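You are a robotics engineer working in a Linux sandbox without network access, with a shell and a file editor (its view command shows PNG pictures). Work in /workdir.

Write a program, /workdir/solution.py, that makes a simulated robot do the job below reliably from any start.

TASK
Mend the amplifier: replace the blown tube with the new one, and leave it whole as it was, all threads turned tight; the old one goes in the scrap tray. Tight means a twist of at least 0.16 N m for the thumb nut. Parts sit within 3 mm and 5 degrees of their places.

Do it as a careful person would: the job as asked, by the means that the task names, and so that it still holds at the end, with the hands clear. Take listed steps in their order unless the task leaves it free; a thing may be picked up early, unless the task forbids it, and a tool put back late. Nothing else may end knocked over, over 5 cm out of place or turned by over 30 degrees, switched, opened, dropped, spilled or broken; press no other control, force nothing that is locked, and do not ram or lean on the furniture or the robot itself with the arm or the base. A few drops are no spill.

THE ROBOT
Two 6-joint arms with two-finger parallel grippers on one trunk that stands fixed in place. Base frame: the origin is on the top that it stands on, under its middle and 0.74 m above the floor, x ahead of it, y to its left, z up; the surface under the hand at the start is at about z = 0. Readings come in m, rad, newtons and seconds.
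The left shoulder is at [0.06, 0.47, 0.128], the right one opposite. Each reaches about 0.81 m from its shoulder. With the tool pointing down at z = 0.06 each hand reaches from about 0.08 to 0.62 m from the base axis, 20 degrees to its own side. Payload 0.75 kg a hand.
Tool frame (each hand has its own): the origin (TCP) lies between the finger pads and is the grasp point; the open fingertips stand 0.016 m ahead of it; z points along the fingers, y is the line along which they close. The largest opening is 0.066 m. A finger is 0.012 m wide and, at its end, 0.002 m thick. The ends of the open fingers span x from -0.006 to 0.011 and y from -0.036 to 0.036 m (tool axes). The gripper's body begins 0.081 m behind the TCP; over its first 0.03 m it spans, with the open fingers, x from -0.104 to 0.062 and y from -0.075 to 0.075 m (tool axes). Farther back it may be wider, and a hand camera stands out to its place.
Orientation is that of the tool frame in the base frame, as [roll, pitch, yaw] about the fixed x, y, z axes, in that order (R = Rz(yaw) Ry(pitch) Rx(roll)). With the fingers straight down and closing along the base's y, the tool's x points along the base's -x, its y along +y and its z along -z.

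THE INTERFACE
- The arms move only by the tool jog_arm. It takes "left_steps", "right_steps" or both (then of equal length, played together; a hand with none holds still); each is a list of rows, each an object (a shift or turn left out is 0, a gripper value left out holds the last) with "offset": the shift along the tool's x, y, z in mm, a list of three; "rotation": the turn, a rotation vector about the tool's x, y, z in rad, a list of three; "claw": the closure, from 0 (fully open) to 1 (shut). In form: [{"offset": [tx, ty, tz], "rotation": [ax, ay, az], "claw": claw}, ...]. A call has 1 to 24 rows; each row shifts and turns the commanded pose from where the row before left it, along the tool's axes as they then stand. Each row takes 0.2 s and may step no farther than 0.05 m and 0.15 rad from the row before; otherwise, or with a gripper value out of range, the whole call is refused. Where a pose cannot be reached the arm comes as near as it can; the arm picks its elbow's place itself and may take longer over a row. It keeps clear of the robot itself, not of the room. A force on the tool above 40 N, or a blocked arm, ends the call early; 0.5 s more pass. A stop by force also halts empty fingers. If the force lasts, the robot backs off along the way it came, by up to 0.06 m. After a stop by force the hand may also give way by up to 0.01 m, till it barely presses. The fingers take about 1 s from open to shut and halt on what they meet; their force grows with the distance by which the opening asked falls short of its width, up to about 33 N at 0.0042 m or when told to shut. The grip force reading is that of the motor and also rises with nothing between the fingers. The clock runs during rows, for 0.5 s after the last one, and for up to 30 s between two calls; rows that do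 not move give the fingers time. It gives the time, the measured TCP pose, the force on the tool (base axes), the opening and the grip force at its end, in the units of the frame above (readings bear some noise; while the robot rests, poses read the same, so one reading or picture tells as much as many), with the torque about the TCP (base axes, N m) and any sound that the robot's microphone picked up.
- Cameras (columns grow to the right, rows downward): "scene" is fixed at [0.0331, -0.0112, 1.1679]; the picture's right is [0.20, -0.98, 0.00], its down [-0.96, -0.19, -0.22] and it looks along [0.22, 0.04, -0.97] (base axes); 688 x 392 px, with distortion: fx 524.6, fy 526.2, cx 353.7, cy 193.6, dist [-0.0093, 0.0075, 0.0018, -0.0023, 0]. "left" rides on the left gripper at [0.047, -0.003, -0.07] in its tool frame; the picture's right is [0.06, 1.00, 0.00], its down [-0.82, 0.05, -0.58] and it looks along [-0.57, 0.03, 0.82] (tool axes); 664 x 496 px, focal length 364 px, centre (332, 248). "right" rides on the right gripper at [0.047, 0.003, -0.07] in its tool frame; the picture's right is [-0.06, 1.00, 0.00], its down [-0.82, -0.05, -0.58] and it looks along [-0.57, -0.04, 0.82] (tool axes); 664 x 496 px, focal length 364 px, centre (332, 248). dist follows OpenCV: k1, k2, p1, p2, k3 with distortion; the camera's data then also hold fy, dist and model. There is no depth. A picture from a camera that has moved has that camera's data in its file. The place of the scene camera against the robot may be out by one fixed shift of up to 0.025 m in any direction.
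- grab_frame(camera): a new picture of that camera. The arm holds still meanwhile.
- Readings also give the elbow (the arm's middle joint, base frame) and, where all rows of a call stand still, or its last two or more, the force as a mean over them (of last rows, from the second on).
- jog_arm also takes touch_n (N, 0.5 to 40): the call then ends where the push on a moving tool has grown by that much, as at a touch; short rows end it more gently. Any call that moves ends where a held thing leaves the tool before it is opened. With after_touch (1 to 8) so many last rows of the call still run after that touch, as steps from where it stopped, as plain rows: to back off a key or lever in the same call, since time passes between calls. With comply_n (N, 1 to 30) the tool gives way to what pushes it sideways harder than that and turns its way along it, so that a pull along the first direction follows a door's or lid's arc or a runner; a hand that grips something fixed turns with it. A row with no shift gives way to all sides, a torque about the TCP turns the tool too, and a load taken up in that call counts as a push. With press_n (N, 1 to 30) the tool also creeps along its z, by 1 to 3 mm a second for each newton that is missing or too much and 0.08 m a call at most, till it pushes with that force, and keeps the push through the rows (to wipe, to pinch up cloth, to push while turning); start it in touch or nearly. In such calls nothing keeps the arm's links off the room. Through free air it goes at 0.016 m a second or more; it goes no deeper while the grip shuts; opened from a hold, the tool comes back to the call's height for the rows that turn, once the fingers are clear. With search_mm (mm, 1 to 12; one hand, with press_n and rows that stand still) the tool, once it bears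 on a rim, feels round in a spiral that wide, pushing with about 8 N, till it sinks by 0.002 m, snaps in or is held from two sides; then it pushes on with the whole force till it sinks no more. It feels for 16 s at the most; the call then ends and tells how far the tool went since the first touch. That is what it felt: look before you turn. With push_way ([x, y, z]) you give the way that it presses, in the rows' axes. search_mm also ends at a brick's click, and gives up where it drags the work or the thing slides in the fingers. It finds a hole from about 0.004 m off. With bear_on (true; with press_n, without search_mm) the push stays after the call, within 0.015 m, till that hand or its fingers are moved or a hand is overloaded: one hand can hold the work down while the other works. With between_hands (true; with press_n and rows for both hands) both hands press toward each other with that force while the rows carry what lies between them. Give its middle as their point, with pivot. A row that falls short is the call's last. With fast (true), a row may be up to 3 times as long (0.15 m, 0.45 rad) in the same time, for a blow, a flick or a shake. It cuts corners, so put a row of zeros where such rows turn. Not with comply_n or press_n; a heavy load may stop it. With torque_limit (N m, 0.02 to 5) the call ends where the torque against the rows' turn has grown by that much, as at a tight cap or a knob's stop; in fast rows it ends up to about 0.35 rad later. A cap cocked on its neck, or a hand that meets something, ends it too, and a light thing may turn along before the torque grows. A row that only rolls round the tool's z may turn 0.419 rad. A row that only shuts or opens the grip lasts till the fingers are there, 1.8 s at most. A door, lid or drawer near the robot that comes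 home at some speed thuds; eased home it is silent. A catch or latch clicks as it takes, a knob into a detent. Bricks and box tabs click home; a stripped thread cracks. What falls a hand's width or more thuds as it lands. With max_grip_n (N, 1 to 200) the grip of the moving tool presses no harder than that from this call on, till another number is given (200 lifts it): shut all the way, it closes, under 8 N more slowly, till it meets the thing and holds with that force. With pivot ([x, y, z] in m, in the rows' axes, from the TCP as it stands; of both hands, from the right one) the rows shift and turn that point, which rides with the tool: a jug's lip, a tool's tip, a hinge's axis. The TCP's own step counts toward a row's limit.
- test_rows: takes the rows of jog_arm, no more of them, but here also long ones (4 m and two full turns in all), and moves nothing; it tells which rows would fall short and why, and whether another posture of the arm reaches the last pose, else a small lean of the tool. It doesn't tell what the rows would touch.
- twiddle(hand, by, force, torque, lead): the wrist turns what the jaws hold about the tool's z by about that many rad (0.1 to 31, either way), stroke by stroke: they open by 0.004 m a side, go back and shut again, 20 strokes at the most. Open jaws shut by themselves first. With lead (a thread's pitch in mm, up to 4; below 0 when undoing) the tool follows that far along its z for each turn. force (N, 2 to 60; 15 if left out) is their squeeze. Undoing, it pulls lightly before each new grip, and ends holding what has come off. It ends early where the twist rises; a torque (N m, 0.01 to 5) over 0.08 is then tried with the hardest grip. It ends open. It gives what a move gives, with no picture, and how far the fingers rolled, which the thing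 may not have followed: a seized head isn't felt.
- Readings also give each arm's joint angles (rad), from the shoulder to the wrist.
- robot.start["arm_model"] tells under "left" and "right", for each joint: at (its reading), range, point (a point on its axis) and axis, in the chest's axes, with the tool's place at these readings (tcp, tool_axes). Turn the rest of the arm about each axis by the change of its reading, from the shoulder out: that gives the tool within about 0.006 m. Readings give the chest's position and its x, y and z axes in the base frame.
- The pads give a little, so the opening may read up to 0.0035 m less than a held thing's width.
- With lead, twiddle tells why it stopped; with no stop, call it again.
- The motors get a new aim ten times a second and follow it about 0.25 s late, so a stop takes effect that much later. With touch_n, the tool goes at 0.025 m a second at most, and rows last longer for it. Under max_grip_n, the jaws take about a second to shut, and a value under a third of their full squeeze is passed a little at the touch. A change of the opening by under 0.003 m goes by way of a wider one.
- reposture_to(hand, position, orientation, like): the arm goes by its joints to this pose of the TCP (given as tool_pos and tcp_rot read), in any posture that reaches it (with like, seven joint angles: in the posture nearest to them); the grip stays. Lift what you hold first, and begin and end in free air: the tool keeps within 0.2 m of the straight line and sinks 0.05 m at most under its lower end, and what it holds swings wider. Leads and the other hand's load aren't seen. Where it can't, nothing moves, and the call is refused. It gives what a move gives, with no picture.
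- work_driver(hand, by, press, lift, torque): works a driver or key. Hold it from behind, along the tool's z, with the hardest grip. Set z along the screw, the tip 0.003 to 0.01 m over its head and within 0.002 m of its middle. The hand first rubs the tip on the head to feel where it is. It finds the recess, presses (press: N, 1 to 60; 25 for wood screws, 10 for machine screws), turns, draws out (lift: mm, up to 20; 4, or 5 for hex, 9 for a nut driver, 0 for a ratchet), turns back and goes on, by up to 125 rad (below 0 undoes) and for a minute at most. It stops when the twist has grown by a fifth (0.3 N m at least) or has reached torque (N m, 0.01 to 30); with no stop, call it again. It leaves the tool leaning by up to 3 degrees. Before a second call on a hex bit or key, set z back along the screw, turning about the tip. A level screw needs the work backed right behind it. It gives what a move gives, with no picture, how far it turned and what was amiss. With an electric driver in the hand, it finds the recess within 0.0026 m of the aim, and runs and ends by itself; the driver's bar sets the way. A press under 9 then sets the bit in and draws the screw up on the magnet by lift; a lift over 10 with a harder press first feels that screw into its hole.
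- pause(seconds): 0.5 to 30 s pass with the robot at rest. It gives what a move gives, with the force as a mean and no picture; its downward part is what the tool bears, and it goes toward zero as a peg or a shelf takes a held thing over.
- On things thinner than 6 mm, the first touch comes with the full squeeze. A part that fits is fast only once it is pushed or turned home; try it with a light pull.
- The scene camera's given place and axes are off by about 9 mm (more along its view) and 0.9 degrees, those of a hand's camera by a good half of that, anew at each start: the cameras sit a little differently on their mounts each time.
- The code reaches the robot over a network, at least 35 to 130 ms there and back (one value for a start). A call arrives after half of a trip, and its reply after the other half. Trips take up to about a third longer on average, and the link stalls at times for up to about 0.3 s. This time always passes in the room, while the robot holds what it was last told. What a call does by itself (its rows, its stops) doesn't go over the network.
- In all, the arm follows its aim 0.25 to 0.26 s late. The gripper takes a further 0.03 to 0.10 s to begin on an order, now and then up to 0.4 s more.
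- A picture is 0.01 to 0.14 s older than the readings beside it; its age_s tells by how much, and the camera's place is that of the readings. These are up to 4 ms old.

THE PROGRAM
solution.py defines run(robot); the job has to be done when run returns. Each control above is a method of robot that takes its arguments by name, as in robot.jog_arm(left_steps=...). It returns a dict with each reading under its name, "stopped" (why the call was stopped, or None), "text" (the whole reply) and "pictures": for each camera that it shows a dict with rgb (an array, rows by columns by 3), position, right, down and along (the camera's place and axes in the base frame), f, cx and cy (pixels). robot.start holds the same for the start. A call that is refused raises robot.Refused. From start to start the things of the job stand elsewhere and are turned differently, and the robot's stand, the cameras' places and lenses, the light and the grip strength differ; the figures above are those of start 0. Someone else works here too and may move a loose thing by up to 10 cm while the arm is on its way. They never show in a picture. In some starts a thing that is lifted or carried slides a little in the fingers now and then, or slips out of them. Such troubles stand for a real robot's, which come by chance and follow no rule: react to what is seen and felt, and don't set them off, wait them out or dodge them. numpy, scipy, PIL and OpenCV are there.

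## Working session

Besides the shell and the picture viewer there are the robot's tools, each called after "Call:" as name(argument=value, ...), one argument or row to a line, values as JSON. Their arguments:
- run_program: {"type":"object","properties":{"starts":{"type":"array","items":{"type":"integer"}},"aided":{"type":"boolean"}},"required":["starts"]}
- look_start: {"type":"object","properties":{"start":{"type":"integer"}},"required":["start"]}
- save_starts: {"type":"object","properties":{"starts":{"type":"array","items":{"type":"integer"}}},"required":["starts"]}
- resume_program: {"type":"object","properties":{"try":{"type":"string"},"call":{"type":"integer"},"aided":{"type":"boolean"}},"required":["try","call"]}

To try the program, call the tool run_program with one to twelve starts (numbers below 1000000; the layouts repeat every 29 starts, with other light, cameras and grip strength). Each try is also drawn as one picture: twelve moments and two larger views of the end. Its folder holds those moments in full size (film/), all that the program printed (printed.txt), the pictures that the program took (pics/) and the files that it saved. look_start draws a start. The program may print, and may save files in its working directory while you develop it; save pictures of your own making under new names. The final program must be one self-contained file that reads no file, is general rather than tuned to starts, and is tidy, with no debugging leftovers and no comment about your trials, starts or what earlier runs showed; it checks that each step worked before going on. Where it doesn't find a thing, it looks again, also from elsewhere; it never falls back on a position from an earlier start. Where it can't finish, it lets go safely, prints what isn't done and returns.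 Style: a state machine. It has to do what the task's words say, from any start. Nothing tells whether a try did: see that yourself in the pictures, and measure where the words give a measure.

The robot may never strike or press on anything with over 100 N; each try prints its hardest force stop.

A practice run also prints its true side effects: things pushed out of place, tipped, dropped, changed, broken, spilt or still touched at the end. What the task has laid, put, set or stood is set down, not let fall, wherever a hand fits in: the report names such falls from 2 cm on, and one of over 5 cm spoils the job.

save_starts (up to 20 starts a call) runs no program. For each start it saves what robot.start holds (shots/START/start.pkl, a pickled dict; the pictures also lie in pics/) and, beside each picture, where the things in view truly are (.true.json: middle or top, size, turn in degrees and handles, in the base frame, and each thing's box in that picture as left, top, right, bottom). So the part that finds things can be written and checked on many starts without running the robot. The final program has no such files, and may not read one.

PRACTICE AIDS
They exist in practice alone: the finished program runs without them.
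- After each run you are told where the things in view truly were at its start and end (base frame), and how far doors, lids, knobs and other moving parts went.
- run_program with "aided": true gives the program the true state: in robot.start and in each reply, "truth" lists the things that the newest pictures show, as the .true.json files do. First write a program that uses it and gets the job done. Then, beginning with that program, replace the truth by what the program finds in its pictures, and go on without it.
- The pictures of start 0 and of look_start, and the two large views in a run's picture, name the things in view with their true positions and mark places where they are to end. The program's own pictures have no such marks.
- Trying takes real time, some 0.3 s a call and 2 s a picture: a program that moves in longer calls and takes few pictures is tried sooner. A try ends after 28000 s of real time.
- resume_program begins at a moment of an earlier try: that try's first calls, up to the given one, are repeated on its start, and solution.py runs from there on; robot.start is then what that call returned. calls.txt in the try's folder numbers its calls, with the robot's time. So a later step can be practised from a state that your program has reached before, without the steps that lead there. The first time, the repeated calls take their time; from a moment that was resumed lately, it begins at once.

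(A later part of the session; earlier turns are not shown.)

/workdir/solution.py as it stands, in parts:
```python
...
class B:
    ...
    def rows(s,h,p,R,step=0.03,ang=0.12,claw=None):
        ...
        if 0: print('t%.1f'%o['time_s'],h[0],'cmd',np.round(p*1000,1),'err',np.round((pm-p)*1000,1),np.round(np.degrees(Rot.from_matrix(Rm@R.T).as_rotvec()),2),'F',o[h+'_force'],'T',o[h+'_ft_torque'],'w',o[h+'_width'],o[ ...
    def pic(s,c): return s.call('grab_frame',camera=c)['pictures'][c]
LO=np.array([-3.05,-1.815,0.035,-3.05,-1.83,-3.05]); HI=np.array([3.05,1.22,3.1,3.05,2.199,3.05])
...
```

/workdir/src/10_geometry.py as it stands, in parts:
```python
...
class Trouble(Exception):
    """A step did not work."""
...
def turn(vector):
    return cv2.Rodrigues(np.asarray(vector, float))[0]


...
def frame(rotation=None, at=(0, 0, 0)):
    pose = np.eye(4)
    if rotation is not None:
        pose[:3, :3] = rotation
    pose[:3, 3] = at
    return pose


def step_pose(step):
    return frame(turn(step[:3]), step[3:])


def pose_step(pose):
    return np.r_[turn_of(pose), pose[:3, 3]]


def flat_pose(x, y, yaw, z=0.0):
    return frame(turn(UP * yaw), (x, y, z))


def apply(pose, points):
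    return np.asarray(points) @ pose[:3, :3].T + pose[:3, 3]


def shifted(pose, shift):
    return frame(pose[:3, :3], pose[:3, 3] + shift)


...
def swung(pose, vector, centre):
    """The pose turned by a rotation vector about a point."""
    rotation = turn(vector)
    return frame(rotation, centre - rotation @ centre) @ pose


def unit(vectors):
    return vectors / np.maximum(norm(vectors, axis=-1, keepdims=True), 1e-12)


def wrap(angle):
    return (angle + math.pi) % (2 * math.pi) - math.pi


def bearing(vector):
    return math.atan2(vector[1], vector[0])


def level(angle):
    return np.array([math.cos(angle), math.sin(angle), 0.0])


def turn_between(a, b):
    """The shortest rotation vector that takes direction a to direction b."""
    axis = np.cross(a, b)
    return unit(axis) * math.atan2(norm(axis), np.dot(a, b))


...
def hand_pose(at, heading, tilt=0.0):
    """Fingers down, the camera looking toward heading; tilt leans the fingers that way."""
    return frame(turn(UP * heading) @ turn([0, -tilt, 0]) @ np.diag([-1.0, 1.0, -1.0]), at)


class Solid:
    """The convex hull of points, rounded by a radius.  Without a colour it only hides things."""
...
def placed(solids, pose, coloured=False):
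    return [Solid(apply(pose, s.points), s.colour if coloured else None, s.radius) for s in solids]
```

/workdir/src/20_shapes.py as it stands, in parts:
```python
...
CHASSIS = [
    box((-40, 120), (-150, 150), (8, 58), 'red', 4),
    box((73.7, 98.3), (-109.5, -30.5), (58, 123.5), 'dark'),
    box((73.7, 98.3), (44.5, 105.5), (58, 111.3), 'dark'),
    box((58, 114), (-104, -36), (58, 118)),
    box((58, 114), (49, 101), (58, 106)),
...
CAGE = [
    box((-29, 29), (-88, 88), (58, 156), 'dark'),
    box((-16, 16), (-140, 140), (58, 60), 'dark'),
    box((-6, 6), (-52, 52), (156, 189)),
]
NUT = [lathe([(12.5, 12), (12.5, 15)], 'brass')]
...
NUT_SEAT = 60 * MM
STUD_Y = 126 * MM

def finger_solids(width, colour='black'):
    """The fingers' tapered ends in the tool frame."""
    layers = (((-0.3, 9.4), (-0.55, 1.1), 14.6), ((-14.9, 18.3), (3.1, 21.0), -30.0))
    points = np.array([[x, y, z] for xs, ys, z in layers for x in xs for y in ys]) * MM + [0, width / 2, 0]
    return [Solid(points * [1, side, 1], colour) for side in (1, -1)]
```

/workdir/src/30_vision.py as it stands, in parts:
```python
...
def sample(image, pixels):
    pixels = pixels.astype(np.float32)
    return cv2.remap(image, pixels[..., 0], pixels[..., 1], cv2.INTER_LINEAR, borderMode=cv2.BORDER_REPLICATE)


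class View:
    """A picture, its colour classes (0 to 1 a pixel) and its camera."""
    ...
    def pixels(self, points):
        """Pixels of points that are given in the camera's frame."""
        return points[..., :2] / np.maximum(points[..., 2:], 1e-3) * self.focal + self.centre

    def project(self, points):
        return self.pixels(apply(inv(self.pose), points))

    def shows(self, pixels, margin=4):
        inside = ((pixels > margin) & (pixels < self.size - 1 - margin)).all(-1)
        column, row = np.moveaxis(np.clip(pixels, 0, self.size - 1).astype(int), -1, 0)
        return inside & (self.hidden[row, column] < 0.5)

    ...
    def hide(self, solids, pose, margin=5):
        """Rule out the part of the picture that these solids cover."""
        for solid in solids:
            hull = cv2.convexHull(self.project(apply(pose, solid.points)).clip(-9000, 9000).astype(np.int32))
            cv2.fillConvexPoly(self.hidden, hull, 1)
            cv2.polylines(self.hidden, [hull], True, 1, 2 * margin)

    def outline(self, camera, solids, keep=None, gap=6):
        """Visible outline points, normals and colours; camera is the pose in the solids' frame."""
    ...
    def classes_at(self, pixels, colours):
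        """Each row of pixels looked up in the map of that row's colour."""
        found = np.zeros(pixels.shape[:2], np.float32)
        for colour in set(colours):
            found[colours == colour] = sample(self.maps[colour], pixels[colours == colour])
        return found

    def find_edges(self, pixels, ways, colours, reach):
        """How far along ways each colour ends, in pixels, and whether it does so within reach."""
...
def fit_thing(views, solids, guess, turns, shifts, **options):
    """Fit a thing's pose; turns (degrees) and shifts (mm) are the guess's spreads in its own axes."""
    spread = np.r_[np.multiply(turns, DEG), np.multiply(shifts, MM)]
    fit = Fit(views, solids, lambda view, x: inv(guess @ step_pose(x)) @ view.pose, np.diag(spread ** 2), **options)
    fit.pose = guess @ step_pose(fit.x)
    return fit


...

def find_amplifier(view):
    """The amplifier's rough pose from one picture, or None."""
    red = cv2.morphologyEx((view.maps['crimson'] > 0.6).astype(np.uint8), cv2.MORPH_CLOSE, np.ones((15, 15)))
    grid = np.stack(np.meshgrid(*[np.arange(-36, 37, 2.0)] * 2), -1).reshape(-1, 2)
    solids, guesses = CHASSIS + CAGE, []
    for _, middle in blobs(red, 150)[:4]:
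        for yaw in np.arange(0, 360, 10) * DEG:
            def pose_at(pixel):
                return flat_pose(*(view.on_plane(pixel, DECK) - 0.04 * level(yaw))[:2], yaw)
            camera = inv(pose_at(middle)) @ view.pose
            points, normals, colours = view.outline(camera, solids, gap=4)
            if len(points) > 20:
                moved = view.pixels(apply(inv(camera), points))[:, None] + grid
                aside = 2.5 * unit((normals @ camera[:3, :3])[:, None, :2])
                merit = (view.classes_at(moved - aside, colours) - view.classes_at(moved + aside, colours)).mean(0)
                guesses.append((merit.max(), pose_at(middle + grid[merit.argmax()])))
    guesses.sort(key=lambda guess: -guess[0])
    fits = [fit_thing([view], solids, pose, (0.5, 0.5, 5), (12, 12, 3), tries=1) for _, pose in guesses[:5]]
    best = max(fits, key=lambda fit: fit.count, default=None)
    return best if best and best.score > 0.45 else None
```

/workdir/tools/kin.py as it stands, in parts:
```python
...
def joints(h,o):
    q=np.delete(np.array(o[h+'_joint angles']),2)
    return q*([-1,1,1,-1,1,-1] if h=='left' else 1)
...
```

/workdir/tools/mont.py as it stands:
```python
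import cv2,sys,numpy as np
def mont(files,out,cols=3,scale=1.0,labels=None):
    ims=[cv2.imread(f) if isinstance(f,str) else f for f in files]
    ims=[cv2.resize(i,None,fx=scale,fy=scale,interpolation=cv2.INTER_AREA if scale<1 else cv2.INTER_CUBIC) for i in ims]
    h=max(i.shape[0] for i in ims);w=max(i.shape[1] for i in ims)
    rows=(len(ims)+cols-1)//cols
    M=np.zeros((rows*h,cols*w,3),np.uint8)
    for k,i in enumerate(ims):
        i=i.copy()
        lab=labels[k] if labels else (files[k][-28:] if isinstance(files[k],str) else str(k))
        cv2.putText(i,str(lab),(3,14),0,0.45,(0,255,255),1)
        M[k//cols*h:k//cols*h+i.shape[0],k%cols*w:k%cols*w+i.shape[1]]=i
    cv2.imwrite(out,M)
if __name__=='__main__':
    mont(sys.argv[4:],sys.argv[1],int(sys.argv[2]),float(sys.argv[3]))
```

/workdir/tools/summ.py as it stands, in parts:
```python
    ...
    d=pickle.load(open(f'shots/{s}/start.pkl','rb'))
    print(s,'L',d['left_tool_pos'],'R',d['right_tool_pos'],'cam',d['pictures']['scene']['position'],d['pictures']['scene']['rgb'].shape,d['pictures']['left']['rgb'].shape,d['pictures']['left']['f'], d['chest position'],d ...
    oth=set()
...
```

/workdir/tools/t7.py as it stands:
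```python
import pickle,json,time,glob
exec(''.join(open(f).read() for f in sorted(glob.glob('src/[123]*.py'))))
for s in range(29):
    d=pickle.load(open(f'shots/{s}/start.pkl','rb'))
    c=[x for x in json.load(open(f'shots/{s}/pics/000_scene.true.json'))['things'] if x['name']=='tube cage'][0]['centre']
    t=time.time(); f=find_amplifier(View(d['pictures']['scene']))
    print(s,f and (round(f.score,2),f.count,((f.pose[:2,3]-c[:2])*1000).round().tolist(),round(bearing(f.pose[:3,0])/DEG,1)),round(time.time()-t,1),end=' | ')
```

```bash
cd /workdir; python3 - <<'E'
s=open('src/30_vision.py').read()
a=s.index("def find_amplifier(view):")
s=s[:a]+'''def table_grid(xs, ys, pitch, height=0.0):
    x, y = np.meshgrid(np.arange(*xs, pitch), np.arange(*ys, pitch), indexing='ij')
    return np.stack([x, y, np.full_like(x, height)], -1)


def find_amplifier(view):
    """The fit of the amplifier in one picture, or None."""
    spots = table_grid((0, 0.65), (-0.6, 0.6), 0.008, DECK).reshape(-1, 3)
    spots = spots[view.shows(view.project(spots))]
    if len(spots) < 10:
        return None
    spread = 0.06 * view.focal / np.median(norm(spots - view.pose[:3, 3], axis=1))
    redness = sample(cv2.GaussianBlur(view.maps['crimson'], (0, 0), spread), view.project(spots)[None])[0]
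    spots = spots[np.argsort(-redness)[:1500]]
    solids, guesses = CHASSIS + CAGE, []
    for yaw in np.arange(0, 360, 7.5) * DEG:
        pose = flat_pose(*(spots[0] - 0.04 * level(yaw))[:2], yaw)
        camera = inv(pose) @ view.pose
        points, normals, colours = view.outline(camera, solids)
        if len(points) > 20:
            moved = view.project(apply(pose, points)[:, None] + spots - spots[0])
            aside = 3 * unit((normals @ camera[:3, :3])[:, None, :2])
            merit = (view.classes_at(moved - aside, colours) - view.classes_at(moved + aside, colours)).mean(0)
            guesses.append((merit.max(), shifted(pose, spots[merit.argmax()] - spots[0])))
    guesses.sort(key=lambda guess: -guess[0])
    fits = [fit_thing([view], solids, pose, (0.5, 0.5, 4), (8, 8, 3), tries=1) for _, pose in guesses[:5]]
    return max((fit for fit in fits if fit.score > 0.35 and fit.count > 22), key=lambda fit: fit.count, default=None)


'''
open('src/30_vision.py','w').write(s)
E
python3 tools/t7.py; echo; sed -i "s/\['scene'\]/['right']/" tools/t7.py; python3 tools/t7.py
```

```text
0 (0.73, 87, [-22.0, -18.0], -0.7) 0.8 | 1 (0.89, 104, [-0.0, -26.0], 0.2) 0.9 | 2 (0.55, 56, [-7.0, 2.0], -0.9) 0.7 | 3 (0.74, 79, [-4.0, -3.0], 0.9) 0.8 | 4 (0.72, 50, [2.0, 13.0], 0.6) 0.6 | 5 (0.64, 75, [-7.0, 2.0], 0.4) 0.9 | 6 (0.71, 57, [12.0, -7.0], -0.1) 0.7 | 7 (0.76, 86, [-5.0, 17.0], -0.9) 0.9 | 8 (0.72, 63, [4.0, -10.0], -0.7) 0.8 | 9 (0.58, 57, [-36.0, -2.0], 0.7) 0.7 | 10 (0.71, 57, [0.0, -10.0], -1.7) 0.7 | 11 (0.46, 28, [-43.0, 15.0], 1.6) 0.5 | 12 (0.75, 67, [-3.0, 14.0], -0.2) 0.7 | 13 (0.7, 73, [-14.0, 6.0], -0.5) 0.7 | 14 (0.76, 68, [2.0, 15.0], 0.3) 0.8 | 15 (0.7, 62, [14.0, -0.0], 0.7) 0.7 | 16 (0.9, 70, [-3.0, 3.0], -0.6) 0.7 | 17 (0.6, 44, [-4.0, 6.0], -1.1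) 0.7 | 18 (0.76, 64, [-5.0, 3.0], 0.4) 0.8 | 19 (0.83, 90, [12.0, 17.0], -0.3) 1.0 | 20 (0.86, 91, [14.0, 5.0], 0.6) 0.9 | 21 (0.81, 91, [10.0, 10.0], 0.8) 0.9 | 22 (0.64, 54, [16.0, 13.0], 1.2) 0.8 | 23 (0.52, 38, [-15.0, 24.0], 1.3) 0.6 | 24 (0.84, 64, [10.0, -1.0], 0.1) 0.7 | 25 (0.71, 84, [2.0, -6.0], 0.3) 1.0 | 26 (0.74, 89, [-1.0, -20.0], 0.2) 1.0 | 27 (0.65, 76, [-9.0, -12.0], 0.0) 0.8 | 28 (0.59, 48, [-27.0, -14.0], -1.2) 0.8 | 
0 (0.58, 87, [2.0, -23.0], -0.3) 1.2 | 1 (0.82, 96, [-5.0, 11.0], 0.7) 1.1 | 2 (0.87, 190, [17.0, -4.0], -1.5) 1.3 | 3 (0.56, 30, [22.0, 10.0], -1.4) 0.7 | 4 (0.58, 85, [9.0, -30.0], 1.3) 1.1 | 5 (0.74, 135, [14.0, -10.0], -1.2) 1.3 | 6 (0.85, 151, [-1.0, -9.0], -1.5) 1.2 | 7 (0.89, 133, [4.0, 4.0], -0.0) 1.2 | 8 (0.89, 178, [6.0, -20.0], -3.5) 0.9 | 9 None 0.8 | 10 None 0.8 | 11 (0.48, 89, [27.0, -12.0], -3.3) 1.3 | 12 None 0.7 | 13 None 0.8 | 14 (0.6, 84, [15.0, -11.0], -4.6) 1.1 | 15 (0.63, 107, [-10.0, -8.0], 2.8) 1.3 | 16 (0.49, 47, [18.0, -10.0], -0.0) 0.8 | 17 None 0.9 | 18 None 1.3 | 19 (0.57, 71, [-2.0, 21.0], -1.0) 1.2 | 20 (0.61, 77, [9.0, 9.0], 0.8) 1.2 | 21 (0.87, 181, [8.0, -8.0], 2.0) 1.4 | 22 None 1.0 | 23 (0.74, 69, [-1.0, -2.0], 2.2) 1.2 | 24 None 1.0 | 25 (0.79, 94, [-16.0, 1.0], 4.2) 0.6 | 26 (0.71, 39, [-4.0, 31.0], -0.5) 0.7 | 27 (0.91, 124, [8.0, 3.0], -2.8) 1.1 | 28 (0.48, 107, [12.0, -21.0], 1.5) 1.3 | 
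```

```bash
cd /workdir; cat > src/40_arm.py <<'E'
# ---------------------------------------------------------------- arms

class Calibration:
    """A Kalman filter over the amplifier's place and each arm's joint and camera errors."""

    OFFSET, SLACK, MOUNT = slice(0, 6), slice(6, 12), slice(12, 18)
    SLACK_SPREAD = np.array([0.15, 0.1, 0.1, 0.25, 0.25, 0.25]) * DEG
    DRIFT = np.array([0.05, 0.15, 0.2, 0.3, 0.3, 0.1]) * DEG

    def __init__(self):
        spread = np.r_[np.full(6, 2 * DEG), self.SLACK_SPREAD, np.full(3, 0.35 * DEG), 4 * MM, 4 * MM, 8 * MM]
        self.x = np.zeros(39)
        self.cov = np.diag(np.r_[np.zeros(3), spread, spread] ** 2)
        self.index = dict(left=np.arange(3, 21), right=np.arange(21, 39))

    def set_amplifier(self, pose, spread):
        self.x[:3] = *pose[:2, 3], bearing(pose[:3, 0])
        self.cov[:3, :3] += np.diag([spread, spread, 1.5 * spread]) ** 2

    def age(self, side, travel):
        """Let the joint errors wander over this much joint travel."""
        slack, offset = self.index[side][self.SLACK], self.index[side][self.OFFSET]
        kept = np.exp(-0.1 - abs(travel) / 0.03)
        self.x[slack] *= kept
        self.cov[slack] *= kept[:, None]
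        self.cov[:, slack] *= kept
        self.cov[slack, slack] += self.SLACK_SPREAD ** 2 * (1 - kept ** 2)
        self.cov[offset, offset] += self.DRIFT ** 2 * min(norm(travel[:5]), 1.5)

    def update(self, view, solids, camera, least_score, **options):
        fit = Fit([view], solids, lambda _, x: camera(self.x + x), self.cov, **options)
        good = fit.score >= least_score and fit.count >= 20
        if good:
            self.x, self.cov = self.x + fit.x, fit.cov
        return good


class Arm:
    """One arm: its kinematics, its moves and its camera."""

    UPPER, ELBOW_SET, FOREARM, HAND = 0.3, 0.05955, 0.3, 0.1997
    LOWEST = np.array([-3.05, -1.81, 0.5, -3.05, 0.1, -3.05])
    HIGHEST = np.array([3.05, 1.22, 3.1, 3.05, 2.199, 3.05])
    FRICTION = np.array([3.0, 11.0, 10.0, 1.0, 5.0, 3.0]) * 1e-3   # lead that a joint needs to move
    WIDEST = 66 * MM

    def __init__(self, robot, side, calibration):
        self.robot, self.side, self.calibration = robot, side, calibration
        start = robot.start
        self.shoulder = np.add(start['chest position'], start['arm_model'][side]['point'][1]).round(3)
        mirror = 1 if side == 'left' else -1
        axes = [[0.06 * mirror, -0.8165, -0.5742], [0.9982, 0.049 * mirror, 0.0345 * mirror], [0, -0.5752, 0.818]]
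        self.stated_mount = frame(Rotation.from_matrix(axes).as_matrix(), (0.0473, -0.003 * mirror, -0.069))
        self.note(start)
        self.aim = self.joints.copy()
        self.bias, self.way = np.zeros(6), np.zeros(6)
        self.joints_at_picture = self.joints

    # ---- kinematics

    def forward(self, q):
        base = turn(UP * q[0])
        upper, fore = base @ turn([0, q[1], 0]), base @ turn([0, q[1] + q[2], 0])
        tool = fore @ turn(UP * q[3]) @ turn([0, q[4], 0]) @ turn(UP * q[5])
        wrist = self.shoulder + upper @ [self.ELBOW_SET, 0, self.UPPER] + fore[:, 2] * self.FOREARM
        return frame(tool, wrist + tool[:, 2] * self.HAND)

    def inverse(self, pose):
        """Joint angles, elbow up; out of reach the elbow comes out straight."""
        wrist = pose[:3, 3] - self.HAND * pose[:3, 2] - self.shoulder
        out, span, upper = norm(wrist[:2]), norm(wrist), math.hypot(self.UPPER, self.ELBOW_SET)
        bend = math.acos(np.clip((upper ** 2 + span ** 2 - self.FOREARM ** 2) / (2 * upper * span), -1, 1))
        lift = math.atan2(out, wrist[2]) - bend
        fore = math.atan2(out - upper * math.sin(lift), wrist[2] - upper * math.cos(lift))
        lift -= math.atan2(self.ELBOW_SET, self.UPPER)
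        m = (turn(UP * bearing(wrist)) @ turn([0, fore, 0])).T @ pose[:3, :3]
        return np.array([bearing(wrist), lift, fore - lift, math.atan2(m[1, 2], m[0, 2]),
                         math.acos(np.clip(m[2, 2], -1, 1)), math.atan2(m[2, 1], -m[2, 0])])

    def errors(self, x=None):
        return (self.calibration.x if x is None else x)[self.calibration.index[self.side]]

    def offsets(self, x=None):
        return self.errors(x)[Calibration.OFFSET] + self.errors(x)[Calibration.SLACK]

    def mount(self, x=None):
        return self.stated_mount @ step_pose(self.errors(x)[Calibration.MOUNT])

    @property
    def pose(self):
        return self.forward(self.joints + self.offsets())

    def leeway(self, pose):
        """How far, in rad, the nearest joint is from its limit; below zero out of reach."""
        q = self.inverse(pose) - self.offsets()
        return min((q - self.LOWEST).min(), (self.HIGHEST - q).min())

    def outward(self, point):
        return bearing(np.subtract(point[:2], self.shoulder[:2]))

    def leaned(self, pose):
        """The pose, with the fingers leaned away from the shoulder as far as its reach needs."""
        axis = level(self.outward(pose[:3, 3]) - math.pi / 2)
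        for lean in np.arange(0, 60) * DEG:
            result = swung(pose, axis * lean, pose[:3, 3])
            q = self.inverse(result) - self.offsets()
            if q[2] > self.LOWEST[2] and q[4] < self.HIGHEST[4] - 0.03:
                return result
        raise Trouble(f'the {self.side} hand cannot reach {pose[:3, 3].round(3)}')

    # ---- moves

    def note(self, reply):
        self.reply = reply
        rotation = Rotation.from_euler('xyz', reply[f'{self.side}_tcp_rot']).as_matrix()
        self.joints = self.inverse(frame(rotation, reply[f'{self.side}_tool_pos']))
        self.width = reply[f'{self.side}_width']
        self.force = np.array(reply[f'{self.side}_force'])
        self.torque = np.array(reply[f'{self.side}_ft_torque'])

    def lose_aim(self):
        """The robot has changed the commanded pose by itself: take it to be where the arm is."""
        self.aim = self.joints + self.bias

    def play(self, rows, **options):
        """Play rows; returns why they were stopped, or None."""
        for first in range(0, len(rows), 24):
            self.note(self.robot.jog_arm(**{f'{self.side}_steps': rows[first:first + 24]}, **options))
            if self.reply['stopped'] or 'press_n' in options:
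                self.lose_aim()
            if self.reply['stopped']:
                break
        return self.reply['stopped']

    def rows_to(self, aim, pace=0.035, spin=0.14):
        """Rows that take the command in a straight line to these joint angles."""
        ends = []
        for q in (self.aim, aim):
            pose = self.forward(q)
            lean = turn_between(-UP, pose[:3, 2])
            heading = bearing(-turn(-lean) @ pose[:3, 0])
            ends.append(np.r_[pose[:3, 3], lean, q[0] - q[5] + wrap(heading - q[0] + q[5])])
        change = ends[1] - ends[0]
        count = max(1, math.ceil(norm(change[:3]) / pace), math.ceil((norm(change[3:6]) + abs(change[6])) / spin))
        way = [frame(turn(s[3:6]), s[:3]) @ hand_pose((0, 0, 0), s[6]) for s in np.linspace(*ends, count + 1)]
        self.aim = aim
        steps = [pose_step(inv(a) @ b) for a, b in zip(way, way[1:])]
        return [dict(offset=(s[3:] / MM).tolist(), rotation=s[:3].tolist()) for s in steps]

    def move(self, pose, pace=0.035, free=True, **options):
        """Go straight to a pose, leading each joint by its friction; a free move learns the rest."""
        goal = self.inverse(pose) - self.offsets()
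        moving = abs(goal - self.joints) > 1.0e-3
        way = np.where(moving, np.sign(goal - self.joints), 0.6 * self.way)
        stopped = self.play(self.rows_to(goal + self.bias + self.FRICTION * way, pace), **options)
        self.way = way
        if free and not stopped:
            self.bias = (self.bias + np.where(moving, goal - self.joints, 0).clip(-0.02, 0.02)).clip(-0.08, 0.08)
        return stopped

    def miss(self, pose, point=(0, 0, 0)):
        """From where a point of the tool is to where it would be at this pose."""
        return apply(pose, point) - apply(self.pose, point)

    def settle(self, pose, within=0.8 * MM, point=(0, 0, 0), pace=0.035, tries=6):
        """Move in free air till a point of the tool is in place; heights count half."""
        for _ in range(tries):
            if self.move(pose, pace):
                raise Trouble(f'the {self.side} hand was stopped: {self.reply["stopped"]}')
            if norm(self.miss(pose, point) * [1, 1, 0.5]) < within:
                return True
        return False

    def open(self, width=WIDEST):
        self.play([dict(claw=float(np.clip(1 - width / self.WIDEST, 0, 1)))])

    def grip(self, force=200):
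        self.play([dict(claw=1.0), {}], max_grip_n=force)
        return self.width

    # ---- camera

    def view_of(self, picture):
        view = View(picture)
        view.joints = self.inverse(view.pose @ inv(self.stated_mount))
        self.calibration.age(self.side, view.joints - self.joints_at_picture)
        self.joints = self.joints_at_picture = view.joints
        view.pose = self.pose @ self.mount()
        return view

    def see_fingers(self, view):
        """Learn the camera's place on the hand from the fingers' outlines."""
        def keep(points):
            return points[:, 2] > np.where(points[:, 0] < 0, -22 * MM, -12 * MM)
        return self.calibration.update(view, finger_solids(self.width), self.mount, 0.65, keep=keep)

    def look(self, landmarks=None, held=(), least_score=0.5):
        """Take a picture; landmarks (solids in the amplifier's frame) make its pose exact."""
        view = self.view_of(self.robot.grab_frame(camera=self.side)['pictures'][self.side])
        view.hide(held, self.pose)
        self.hide_fingers(view)
        view.exact = bool(landmarks) and self.calibration.update(
            view, landmarks,
            lambda x: inv(flat_pose(*x[:3])) @ self.forward(view.joints + self.offsets(x)) @ self.mount(x), least_score)
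        view.pose = self.pose @ self.mount()
        view.hidden[:] = 0
        self.hide_fingers(view)
        return view

    def hide_fingers(self, view):
        view.hide(finger_solids(self.width, None, whole=True), self.pose)


E
python3 - <<'E'
s=open('src/20_shapes.py').read()
a=s.index("def finger_solids")
s=s[:a]+'''def finger_solids(width, colour='black', whole=False):
    """The fingers in the tool frame: their tapered ends, or the whole of them."""
    layers = [((-0.3, 9.4), (-0.55, 1.1), 14.6), ((-14.9, 18.3), (3.1, 21.0), -30.0)]
    if whole:
        layers += [((-22, 23), (4.5, 27), -47.0), ((-28, -10), (6.3, 27), -70.0)]
    points = np.array([[x, y, z] for xs, ys, z in layers for x in xs for y in ys]) * MM + [0, width / 2, 0]
    return [Solid(points * [1, side, 1], colour) for side in (1, -1)]


'''
open('src/20_shapes.py','w').write(s)
E
cat > exp/dev.py <<'E'

# ======== dev wrapper
import pickle, time, traceback, sys
LOG=[]; TXT=open('dev.txt','w'); NCALL=[0]
def f1(a,n=1): return '['+' '.join(f'{x:.{n}f}' for x in np.ravel(a))+']'
def say(*a): print(*a,file=TXT,flush=True)
def pstr(T):
    lean=turn_between(-UP,T[:3,2]); return f1(T[:3,3]/MM)+f1(lean[:2]/DEG)+' hd %.1f'%(bearing(-turn(-lean)@T[:3,0])/DEG)
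def ostr(T):
    lean=turn_between(UP,T[:3,2]); return f1(T[:3,3]/MM)+f1(lean[:2]/DEG)+' yaw %.1f'%(bearing(turn(-lean)@T[:3,0])/DEG)
class Rec:
    def __init__(s,r): s._r=r; s.start=r.start; s.Refused=r.Refused; s.truth=r.start.get('truth'); LOG.append(('start',{},r.start))
    def __getattr__(s,n):
        def f(**kw):
            o=getattr(s._r,n)(**kw); NCALL[0]+=1
            LOG.append((n,kw,o))
            if o.get('truth'): s.truth=o['truth']
            s.lastkw=(n,{k:(v if 'steps' not in k else len(v)) for k,v in kw.items()})
            return o
        return f
_note=Arm.note
def note(s,o):
    _note(s,o)
    if not hasattr(s,'aim'): return
    std=('time_s','left_','right_','chest','left joints','right joints','truth')
    extra=[l for l in o['text'].split('\n') if not l.startswith(std)]
    n,kw=s.robot.lastkw
    say(f"#{NCALL[0]} t{o['time_s']:.0f} {s.side[0]} {n[:3]}",*[f'{k}={v}' if 'steps' not in k else v for k,v in kw.items()],'|',pstr(s.pose),'F'+f1(s.force,0),'Tz%.2f w%.1f'%(s.torque[2],s.width/MM),*extra)
Arm.note=note
_fit=Fit.__init__; NFIT=[0]
def fit_init(s,views,solids,camera,cov,**kw):
    t=time.time(); _fit(s,views,solids,camera,cov,**kw); NFIT[0]+=1
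    who=[f.name for f in traceback.extract_stack()[-4:-1]]
    w=np.linalg.lstsq(s.root,s.x,rcond=1e-6)[0]
    say(f'#{NCALL[0]}   fit{NFIT[0]} {"/".join(who[:2])} score {s.score:.2f} n {s.count} chi {norm(w):.1f} ({time.time()-t:.1f}s)')
    ims=[]
    for v in views:
        im=np.ascontiguousarray((255*(v.image[...,::-1].clip(0,255)/255)**0.7).astype(np.uint8)); c=camera(v,s.x)
        P,N,C=v.outline(c,solids,s.keep)
        cv2.drawContours(im,cv2.findContours(v.hidden.astype(np.uint8),cv2.RETR_LIST,cv2.CHAIN_APPROX_SIMPLE)[0],-1,(120,60,0),1)
        if len(P):
            px=v.pixels(apply(inv(c),P)); off,ok=v.find_edges(px,unit((N@c[:3,:3])[:,:2]),C,3)
            for u,g in zip(px,ok&(abs(off)<1.5)): cv2.circle(im,tuple(np.round(u).astype(int)),1,(255,255,0) if g else (255,0,255),-1)
        ims.append(cv2.copyMakeBorder(im,0,496-im.shape[0],0,0,cv2.BORDER_CONSTANT))
    cv2.imwrite(f'fit{NFIT[0]:03d}.jpg',np.hstack(ims),[cv2.IMWRITE_JPEG_QUALITY,88])
Fit.__init__=fit_init
def true(robot,name):
    t=robot.truth; t=t['things'] if isinstance(t,dict) else t or []
    return [(x['centre'],x['yaw'],x['tilt']) for x in t if x['name']==name]
_run=run
def run(robot):
    try: _run(Rec(robot))
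    except BaseException: say(traceback.format_exc()); print(traceback.format_exc()[-400:])
    finally: pickle.dump(LOG,open('log.pkl','wb'))
E
cat > exp/common.py <<'E'
def setup(robot,side='right'):
    cal=Calibration(); arm=Arm(robot,side,cal)
    cal.set_amplifier(find_amplifier(View(robot.start['pictures']['scene'])).pose,0.02)
    arm.see_fingers(arm.view_of(robot.start['pictures'][side]))
    other=Arm(robot,'left',cal)
    other.move(hand_pose((0.3,0.4,0.32),0))
    marks=CHASSIS+CAGE+placed(NUT,frame(None,(0,STUD_Y,NUT_SEAT)),True)+placed(NUT,frame(None,(0,-STUD_Y,NUT_SEAT)),True)
    for hd,at in ((0,(0.05,0,.27)),(1.6,(0.03,-0.03,.29)),(3.0,(0.03,-.05,.27))):
        A=flat_pose(*cal.x[:3])
        arm.move(arm.leaned(hand_pose(apply(A,at),hd,-0.25))); arm.look(marks)
    say(f1(cal.x[:3]*1000),f1(arm.errors()[:6]/DEG,2),f1(arm.errors()[12:15]/DEG,2),f1(arm.errors()[15:]/MM))
    return cal,arm,other,marks
E
cat > exp/e5.py <<'E'
def run(robot):
    cal,arm,other,marks=setup(robot)
    A=lambda:flat_pose(*cal.x[:3])
    P=lambda z,hd=0:A()@hand_pose((0,-STUD_Y,z),math.pi/2+hd)
    arm.open(0.034)
    arm.move(P(0.23)); arm.look(marks)
    arm.settle(P(0.13)); arm.look(marks)
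    arm.settle(P(0.095)); arm.look(marks)
    for a in (10,20,30,40,0,-10,-20,-30,-40,0):
        arm.move(P(0.095,a*DEG),free=False)
    arm.settle(P(0.081),pace=0.005); arm.look(marks)
    arm.grip(); arm.look(marks); say(true(robot,'thumb nut'))
    arm.move(P(0.081,15*DEG),free=False); arm.look(marks); say(true(robot,'thumb nut'))
    arm.open(0.031); arm.move(P(0.081,-15*DEG),free=False)
    for k in range(2):
        arm.note(robot.twiddle(hand='right',by=-0.5,lead=-1.0)); arm.look(marks); say(true(robot,'thumb nut'))
    arm.note(robot.twiddle(hand='right',by=-6.0,lead=-1.0)); arm.look(marks); say(true(robot,'thumb nut'))
E
cat src/[1234]*.py exp/common.py exp/e5.py exp/dev.py > solution.py; cat > tools/last <<'E'
#!/bin/bash
ls -d /workdir/runs/* | sort | tail -${1:-1}
E
chmod +x tools/last
```

```text
(no output)
```

Call:
run_program(
  starts=[0],
  aided=true,
)

```text
start 0: the program ran to its end; ended at 41 s after 31 calls; force stops 2, the hardest at 44 N; side effects: none; picture: runs/007_start0/film.png
truly, at the start (base frame, m): tube cage middle [0.297, -0.13, 0.123], turned -90.0 degrees; new tube middle [0.092, 0.037, 0.043], turned -19.0 degrees; thumb nut middle [0.297, -0.004, 0.068], turned -90.0 degrees; thumb nut middle [0.297, -0.256, 0.068], turned -90.0 degrees; scrap tray inside top [0.392, 0.105, 0.004], turned -90.0 degrees; tuner washer middle [0.338, 0.455, 0.016], turned 90.0 degrees; tuner washer middle [0.338, 0.495, 0.016], turned 90.0 degrees; tuner nut middle [0.376, 0.455, 0.012], turned 90.0 degrees; tuner nut middle [0.376, 0.495, 0.012], turned 90.0 degrees; tube amplifier middle [0.331, -0.13, 0.062], turned -90.0 degrees; peg board middle [0.357, 0.515, 0.01], turned -90.0 degrees; bass tuner middle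 [0.365, 0.637, 0.027], turned -90.0 degrees; bass neck middle [0.467, 0.516, 0.016], turned -90.0 degrees; bass tuner middle [0.365, 0.691, 0.027], turned -90.0 degrees; amplifier leaflet middle [0.624, -0.275, 0.133], turned -89.0 degrees; bass neck leaflet middle [0.641, 0.51, 0.133], turned -90.0 degrees
truly, at the end (base frame, m): tube cage middle [0.298, -0.129, 0.123], turned -90.0 degrees; new tube middle [0.092, 0.037, 0.043], turned -19.0 degrees; thumb nut middle [0.298, -0.003, 0.068], turned -90.0 degrees; thumb nut middle [0.298, -0.255, 0.068], turned -90.0 degrees; scrap tray inside top [0.392, 0.105, 0.004], turned -90.0 degrees; tube amplifier middle [0.331, -0.129, 0.062], turned -90.0 degrees; tuner washer middle [0.338, 0.455, 0.016], turned 90.0 degrees; tuner washer middle [0.338, 0.495, 0.016], turned 90.0 degrees; amplifier leaflet middle [0.624, -0.275, 0.133], turned -89.0 degrees; tuner nut middle [0.376, 0.455, 0.012], turned 90.0 degrees; tuner nut middle [0.376, 0.495, 0.012], turned 90.0 degrees; peg board middle [0.357, 0.515, 0.01], turned -90.0 degrees; tube rest middle [0.247, 0.095, 0.01], turned -90.0 degrees; bass neck middle [0.467, 0.516, 0.016], turned -90.0 degrees; scrap tray middle [0.392, 0.105, 0.016], turned -90.0 degrees; bass tuner middle [0.365, 0.637, 0.027], turned -90.0 degrees
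81),pace=0.005); arm.look(marks)
    ~~~~~~~~~~^^^^^^^^^^^^^^^^^^^^^
  File "solution.py", line 590, in settle
    raise Trouble(f'the {self.side} hand was stopped: {self.reply["stopped"]}')
<run_path>.Trouble: the right hand was stopped: stopped in row 2 (right hand): the force on the tool passed its limit at 44 N (the readings are from after the stop); the commanded pose is now the measured one
```

```bash
cd /workdir; cat $(tools/last)/dev.txt; ls $(tools/last)
```

```text
#0   fit1 setup/find_amplifier score 0.72 n 86 chi 0.9 (0.0s)
#0   fit2 setup/find_amplifier score 0.73 n 87 chi 2.1 (0.0s)
#0   fit3 setup/find_amplifier score 0.72 n 87 chi 2.4 (0.0s)
#0   fit4 setup/find_amplifier score 0.32 n 36 chi 1.3 (0.0s)
#0   fit5 setup/find_amplifier score 0.33 n 44 chi 0.8 (0.0s)
#0   fit6 setup/see_fingers score 0.96 n 86 chi 0.8 (0.0s)
#1 t2 l jog 3 | [300.3 400.1 319.1][0.4 0.4] hd 0.0 F[0 0 2] Tz-0.01 w65.9
#2 t4 r jog 5 | [326.0 -147.5 266.7][-0.6 14.4] hd 0.1 F[-5 -3 -2] Tz0.00 w65.9
#3   fit7 setup/look score 0.88 n 187 chi 2.8 (0.2s)
#4 t8 r jog 15 | [330.6 -152.5 290.4][-14.2 -0.5] hd 91.5 F[-3 -4 -5] Tz0.02 w65.9
#5   fit8 setup/look score 0.94 n 193 chi 1.0 (0.2s)
#6 t12 r jog 13 | [329.4 -172.5 268.8][-2.0 -13.8] hd 171.9 F[3 4 2] Tz-0.03 w65.9
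#7   fit9 setup/look score 0.78 n 180 chi 0.7 (0.2s)
[300.9 -122.5 2.2] [-0.54 -0.08 -0.31 3.39 -2.13 -0.62] [-0.37 0.10 -0.02] [-0.4 1.1 -3.6]
#8 t13 r jog 1 | [329.2 -173.7 268.3][-2.1 -14.3] hd 172.3 F[3 4 2] Tz-0.04 w34.0
#9 t17 r jog 13 | [302.9 -249.7 230.6][0.4 -0.5] hd 90.1 F[2 2 1] Tz0.02 w34.0
#10   fit10 run/look score 0.72 n 145 chi 0.6 (0.2s)
#11 t18 r jog 4 | [302.8 -250.7 131.0][-0.3 0.4] hd 90.0 F[1 -1 1] Tz0.01 w34.0
#12 t19 r jog 1 | [302.2 -249.3 129.3][0.0 0.1] hd 90.3 F[2 3 0] Tz-0.02 w34.0
#13   fit11 run/look score 0.56 n 96 chi 0.6 (0.2s)
#14 t21 r jog 2 | [300.4 -250.3 94.7][0.2 0.0] hd 90.2 F[-0 1 1] Tz-0.02 w34.0
#15 t22 r jog 1 | [303.0 -248.1 94.6][-0.2 0.1] hd 90.2 F[-2 -2 -0] Tz-0.02 w34.0
#16 t22 r jog 1 | [301.2 -249.4 94.8][0.2 -0.2] hd 90.4 F[3 3 0] Tz-0.01 w34.0
#17   fit12 run/look score 0.40 n 65 chi 0.8 (0.2s)
#18 t24 r jog 2 | [301.4 -248.7 95.0][-0.0 0.1] hd 100.3 F[-2 -2 -2] Tz0.03 w34.0
#19 t25 r jog 2 | [302.4 -251.1 95.5][-0.0 -0.3] hd 109.6 F[3 1 1] Tz-0.07 w34.0
#20 t26 r jog 2 | [306.4 -255.7 96.0][-0.6 -0.3] hd 116.9 F[1 -8 1] Tz-0.37 w34.0
#21 t27 r jog 2 | [312.4 -259.3 95.8][-0.3 -0.9] hd 124.5 F[9 -6 5] Tz-0.60 w34.6
#22 t29 r jog 6 | [298.2 -247.8 94.7][-0.4 0.4] hd 90.6 F[-2 0 1] Tz-0.01 w34.0
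#23 t30 r jog 2 | [300.8 -247.3 96.9][0.2 -0.4] hd 80.6 F[2 2 1] Tz0.02 w34.0
#24 t31 r jog 2 | [299.8 -249.5 95.0][-0.3 0.4] hd 71.3 F[-2 -2 1] Tz0.16 w34.0
#25 t32 r jog 2 | [296.9 -252.1 94.9][-0.9 0.7] hd 67.0 F[-12 -15 9] Tz0.99 w35.2
#26 t34 r jog 2 | [294.1 -255.4 95.4][-1.7 1.1] hd 60.9 F[1 -1 0] Tz0.00 w38.2 stops so far: 1, the hardest at 41 N stopped in row 2 (right hand): the force on the tool passed its limit at 41 N (the readings are from after the stop); the commanded pose is now the measured one
#27 t35 r jog 4 | [301.4 -247.4 94.5][-0.0 -0.1] hd 90.5 F[-1 -2 0] Tz-0.01 w35.2 stops so far: 1, the hardest at 41 N
#28 t37 r jog 5 | [305.2 -244.7 88.3][1.3 -0.9] hd 91.0 F[-4 -4 18] Tz0.26 w35.2 stops so far: 1, the hardest at 41 N
#29 t38 r jog 3 | [304.6 -244.2 88.1][1.6 -0.8] hd 90.6 F[2 -1 28] Tz0.30 w35.2 stops so far: 1, the hardest at 41 N
#30 t39 r jog 2 | [304.3 -244.4 88.2][1.6 -0.8] hd 90.5 F[-2 -3 37] Tz0.43 w35.2 stops so far: 1, the hardest at 41 N
#31 t40 r jog 2 | [303.2 -244.2 88.2][1.6 -0.6] hd 90.3 F[-0 -0 0] Tz-0.03 w35.2 stops so far: 2, the hardest at 44 N stopped in row 2 (right hand): the force on the tool passed its limit at 44 N (the readings are from after the stop); the commanded pose is now the measured one
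Traceback (most recent call last):
  File "solution.py", line 715, in run
    try: _run(Rec(robot))
         ~~~~^^^^^^^^^^^^
  File "solution.py", line 657, in run
    arm.settle(P(0.081),pace=0.005); arm.look(marks)
    ~~~~~~~~~~^^^^^^^^^^^^^^^^^^^^^
  File "solution.py", line 590, in settle
    raise Trouble(f'the {self.side} hand was stopped: {self.reply["stopped"]}')
<run_path>.Trouble: the right hand was stopped: stopped in row 2 (right hand): the force on the tool passed its limit at 44 N (the readings are from after the stop); the commanded pose is now the measured one

calls.txt
dev.txt
film
film.png
fit001.jpg
fit002.jpg
fit003.jpg
fit004.jpg
fit005.jpg
fit006.jpg
fit007.jpg
fit008.jpg
fit009.jpg
fit010.jpg
fit011.jpg
fit012.jpg
log.pkl
pics
printed.txt
solution.py
```

```bash
cd /workdir
sed -i "s/'right joints','truth')/'right joints','truth','stops so far')/" exp/dev.py
cat > exp/e6.py <<'E'
def run(robot):
    cal,arm,other,marks=setup(robot)
    A=lambda:flat_pose(*cal.x[:3])
    P=lambda z,hd=0,px=0,pz=10:A()@hand_pose((0,-STUD_Y,z),math.pi/2+hd,16*DEG)@frame(None,(-px*MM,0,-pz*MM))
    arm.open(0.034)
    arm.move(P(0.22)); arm.look(marks)
    arm.settle(P(0.12)); arm.look(marks)
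    arm.settle(P(0.085)); arm.look(marks)
    for px,pz in ((4,10),(0,10),(-4,10),(-8,10),(10,10),(14,10),(4,7),(4,13),(4,16),(4,18),(0,9)):
        arm.settle(P(0.071,0,px,pz),pace=0.005); arm.grip(8); say('=====',px,pz,f1(apply(inv(arm.pose)@A(),(0,-STUD_Y,.071))/MM),arm.width); 
        if (px,pz)==(4,10): arm.look(marks)
        arm.open(0.034)
    for k in range(3):
        arm.note(robot.twiddle(hand='right',by=-3.0,lead=-1.0)); arm.lose_aim(); arm.look(marks); say('=====',true(robot,'thumb nut'))
    for k in range(2):
        arm.note(robot.twiddle(hand='right',by=-10.0,lead=-1.0)); arm.lose_aim(); arm.look(marks); say('=====',true(robot,'thumb nut'))
E
cat src/[1234]*.py exp/common.py exp/e6.py exp/dev.py > solution.py
```

```text
(no output)
```

Call:
run_program(
  starts=[0],
  aided=true,
)

```text
start 0: the program ran to its end; ended at 288 s after 100 calls; force stops 0; side effects: amp nut1 is still touched; picture: runs/008_start0/film.png
truly, at the start (base frame, m): tube cage middle [0.297, -0.13, 0.123], turned -90.0 degrees; new tube middle [0.092, 0.037, 0.043], turned -19.0 degrees; thumb nut middle [0.297, -0.004, 0.068], turned -90.0 degrees; thumb nut middle [0.297, -0.256, 0.068], turned -90.0 degrees; scrap tray inside top [0.392, 0.105, 0.004], turned -90.0 degrees; tuner washer middle [0.338, 0.455, 0.016], turned 90.0 degrees; tuner washer middle [0.338, 0.495, 0.016], turned 90.0 degrees; tuner nut middle [0.376, 0.455, 0.012], turned 90.0 degrees; tuner nut middle [0.376, 0.495, 0.012], turned 90.0 degrees; tube amplifier middle [0.331, -0.13, 0.062], turned -90.0 degrees; peg board middle [0.357, 0.515, 0.01], turned -90.0 degrees; bass tuner middle [0.365, 0.637, 0.027], turned -90.0 degrees; bass neck middle [0.467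, 0.516, 0.016], turned -90.0 degrees; bass tuner middle [0.365, 0.691, 0.027], turned -90.0 degrees; amplifier leaflet middle [0.624, -0.275, 0.133], turned -89.0 degrees; bass neck leaflet middle [0.641, 0.51, 0.133], turned -90.0 degrees
truly, at the end (base frame, m): tube cage middle [0.297, -0.13, 0.123], turned -90.0 degrees; new tube middle [0.092, 0.037, 0.043], turned -19.0 degrees; thumb nut middle [0.297, -0.004, 0.068], turned -90.0 degrees; thumb nut middle [0.297, -0.256, 0.071], turned -69.0 degrees; scrap tray inside top [0.392, 0.105, 0.004], turned -90.0 degrees; tube amplifier middle [0.33, -0.13, 0.062], turned -90.0 degrees; tuner washer middle [0.338, 0.455, 0.016], turned 90.0 degrees; tuner washer middle [0.338, 0.495, 0.016], turned 90.0 degrees; tuner nut middle [0.376, 0.455, 0.012], turned 90.0 degrees; amplifier leaflet middle [0.624, -0.275, 0.133], turned -89.0 degrees; tuner nut middle [0.376, 0.495, 0.012], turned 90.0 degrees; peg board middle [0.357, 0.515, 0.01], turned -90.0 degrees; tube rest middle [0.247, 0.095, 0.01], turned -90.0 degrees; bass neck middle [0.467, 0.516, 0.016], turned -90.0 degrees; scrap tray middle [0.392, 0.105, 0.016], turned -90.0 degrees; bass tuner middle [0.365, 0.637, 0.027], turned -90.0 degrees
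```

```bash
cd /workdir; grep -v -e jog -e find_amp $(tools/last)/dev.txt; python3 tools/mont.py view/a.png 3 0.8 $(tools/last)/fit0{11,12,13,14,15,17}.jpg
```

```text
#0   fit6 setup/see_fingers score 0.96 n 86 chi 0.8 (0.0s)
#3   fit7 setup/look score 0.89 n 186 chi 2.8 (0.2s)
#5   fit8 setup/look score 0.94 n 192 chi 1.0 (0.1s)
#7   fit9 setup/look score 0.78 n 182 chi 0.6 (0.1s)
[300.8 -122.9 2.6] [-0.56 -0.16 -0.15 3.39 -2.20 -0.64] [-0.38 0.11 -0.02] [-0.4 1.0 -3.6]
#10   fit10 run/look score 0.82 n 113 chi 0.7 (0.1s)
#13   fit11 run/look score 0.75 n 109 chi 1.3 (0.1s)
#20   fit12 run/look score 0.45 n 77 chi 0.9 (0.1s)
===== 4 10 [3.0 0.6 9.7] 0.0245
#28   fit13 run/look score 0.40 n 52 chi 0.8 (0.1s)
===== 0 10 [0.3 0.9 10.3] 0.0245
===== -4 10 [-1.4 1.1 11.5] 0.0243
===== -8 10 [-6.0 1.1 9.8] 0.0228
===== 10 10 [12.3 1.0 11.1] 0.022
===== 14 10 [16.6 0.8 9.8] 0.0181
===== 4 7 [6.0 1.1 6.7] 0.0243
===== 4 13 [5.1 0.9 12.2] 0.0245
===== 4 16 [3.3 1.1 18.0] 0.0243
===== 4 18 [3.3 1.0 18.8] 0.0245
===== 0 9 [-0.3 0.9 8.2] 0.0243
#91 t134 r twi hand=right by=-3.0 lead=-1.0 | [302.3 -249.1 79.7][16.6 2.0] hd 104.9 F[0 0 2] Tz0.02 w23.4 fingers rolled: -0.297 strokes: 1 stopped: the grip shut on nothing
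#92   fit14 run/look score 0.39 n 45 chi 1.2 (0.1s)
===== [([0.297, -0.004, 0.068], -90.0, 0), ([0.297, -0.256, 0.068], -88.0, 0)]
#93 t168 r twi hand=right by=-3.0 lead=-1.0 | [305.8 -257.3 80.4][16.3 1.4] hd 156.1 F[-1 -6 3] Tz0.07 w56.8 fingers rolled: -3.002 strokes: 3
#94   fit15 run/look score 0.44 n 57 chi 1.6 (0.2s)
===== [([0.297, -0.004, 0.068], -90.0, 0), ([0.297, -0.256, 0.068], 84.0, 0)]
#95 t199 r twi hand=right by=-3.0 lead=-1.0 | [302.4 -252.8 81.2][16.9 1.6] hd 147.1 F[-1 -0 -0] Tz-0.03 w37.6 fingers rolled: -3.002 strokes: 3
#96   fit16 run/look score 0.41 n 55 chi 1.5 (0.1s)
===== [([0.297, -0.004, 0.068], -90.0, 0), ([0.297, -0.256, 0.068], -103.0, 0)]
#97 t262 r twi hand=right by=-10.0 lead=-1.0 | [303.6 -253.4 82.0][16.7 1.8] hd -3.0 F[-1 -1 0] Tz0.02 w36.9 fingers rolled: -10.001 strokes: 5
#98   fit17 run/look score 0.65 n 112 chi 2.0 (0.1s)
===== [([0.297, -0.004, 0.068], -90.0, 0), ([0.297, -0.256, 0.07], 109.0, 0)]
#99 t288 r twi hand=right by=-10.0 lead=-1.0 | [302.9 -254.8 78.3][15.1 1.4] hd -2.8 F[-0 -1 -2] Tz0.03 w28.3 fingers rolled: -3.142 strokes: 2 stopped: the grip shut on nothing
#100   fit18 run/look score 0.58 n 88 chi 0.8 (0.1s)
===== [([0.297, -0.004, 0.068], -90.0, 0), ([0.297, -0.256, 0.071], -69.0, 0)]
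```

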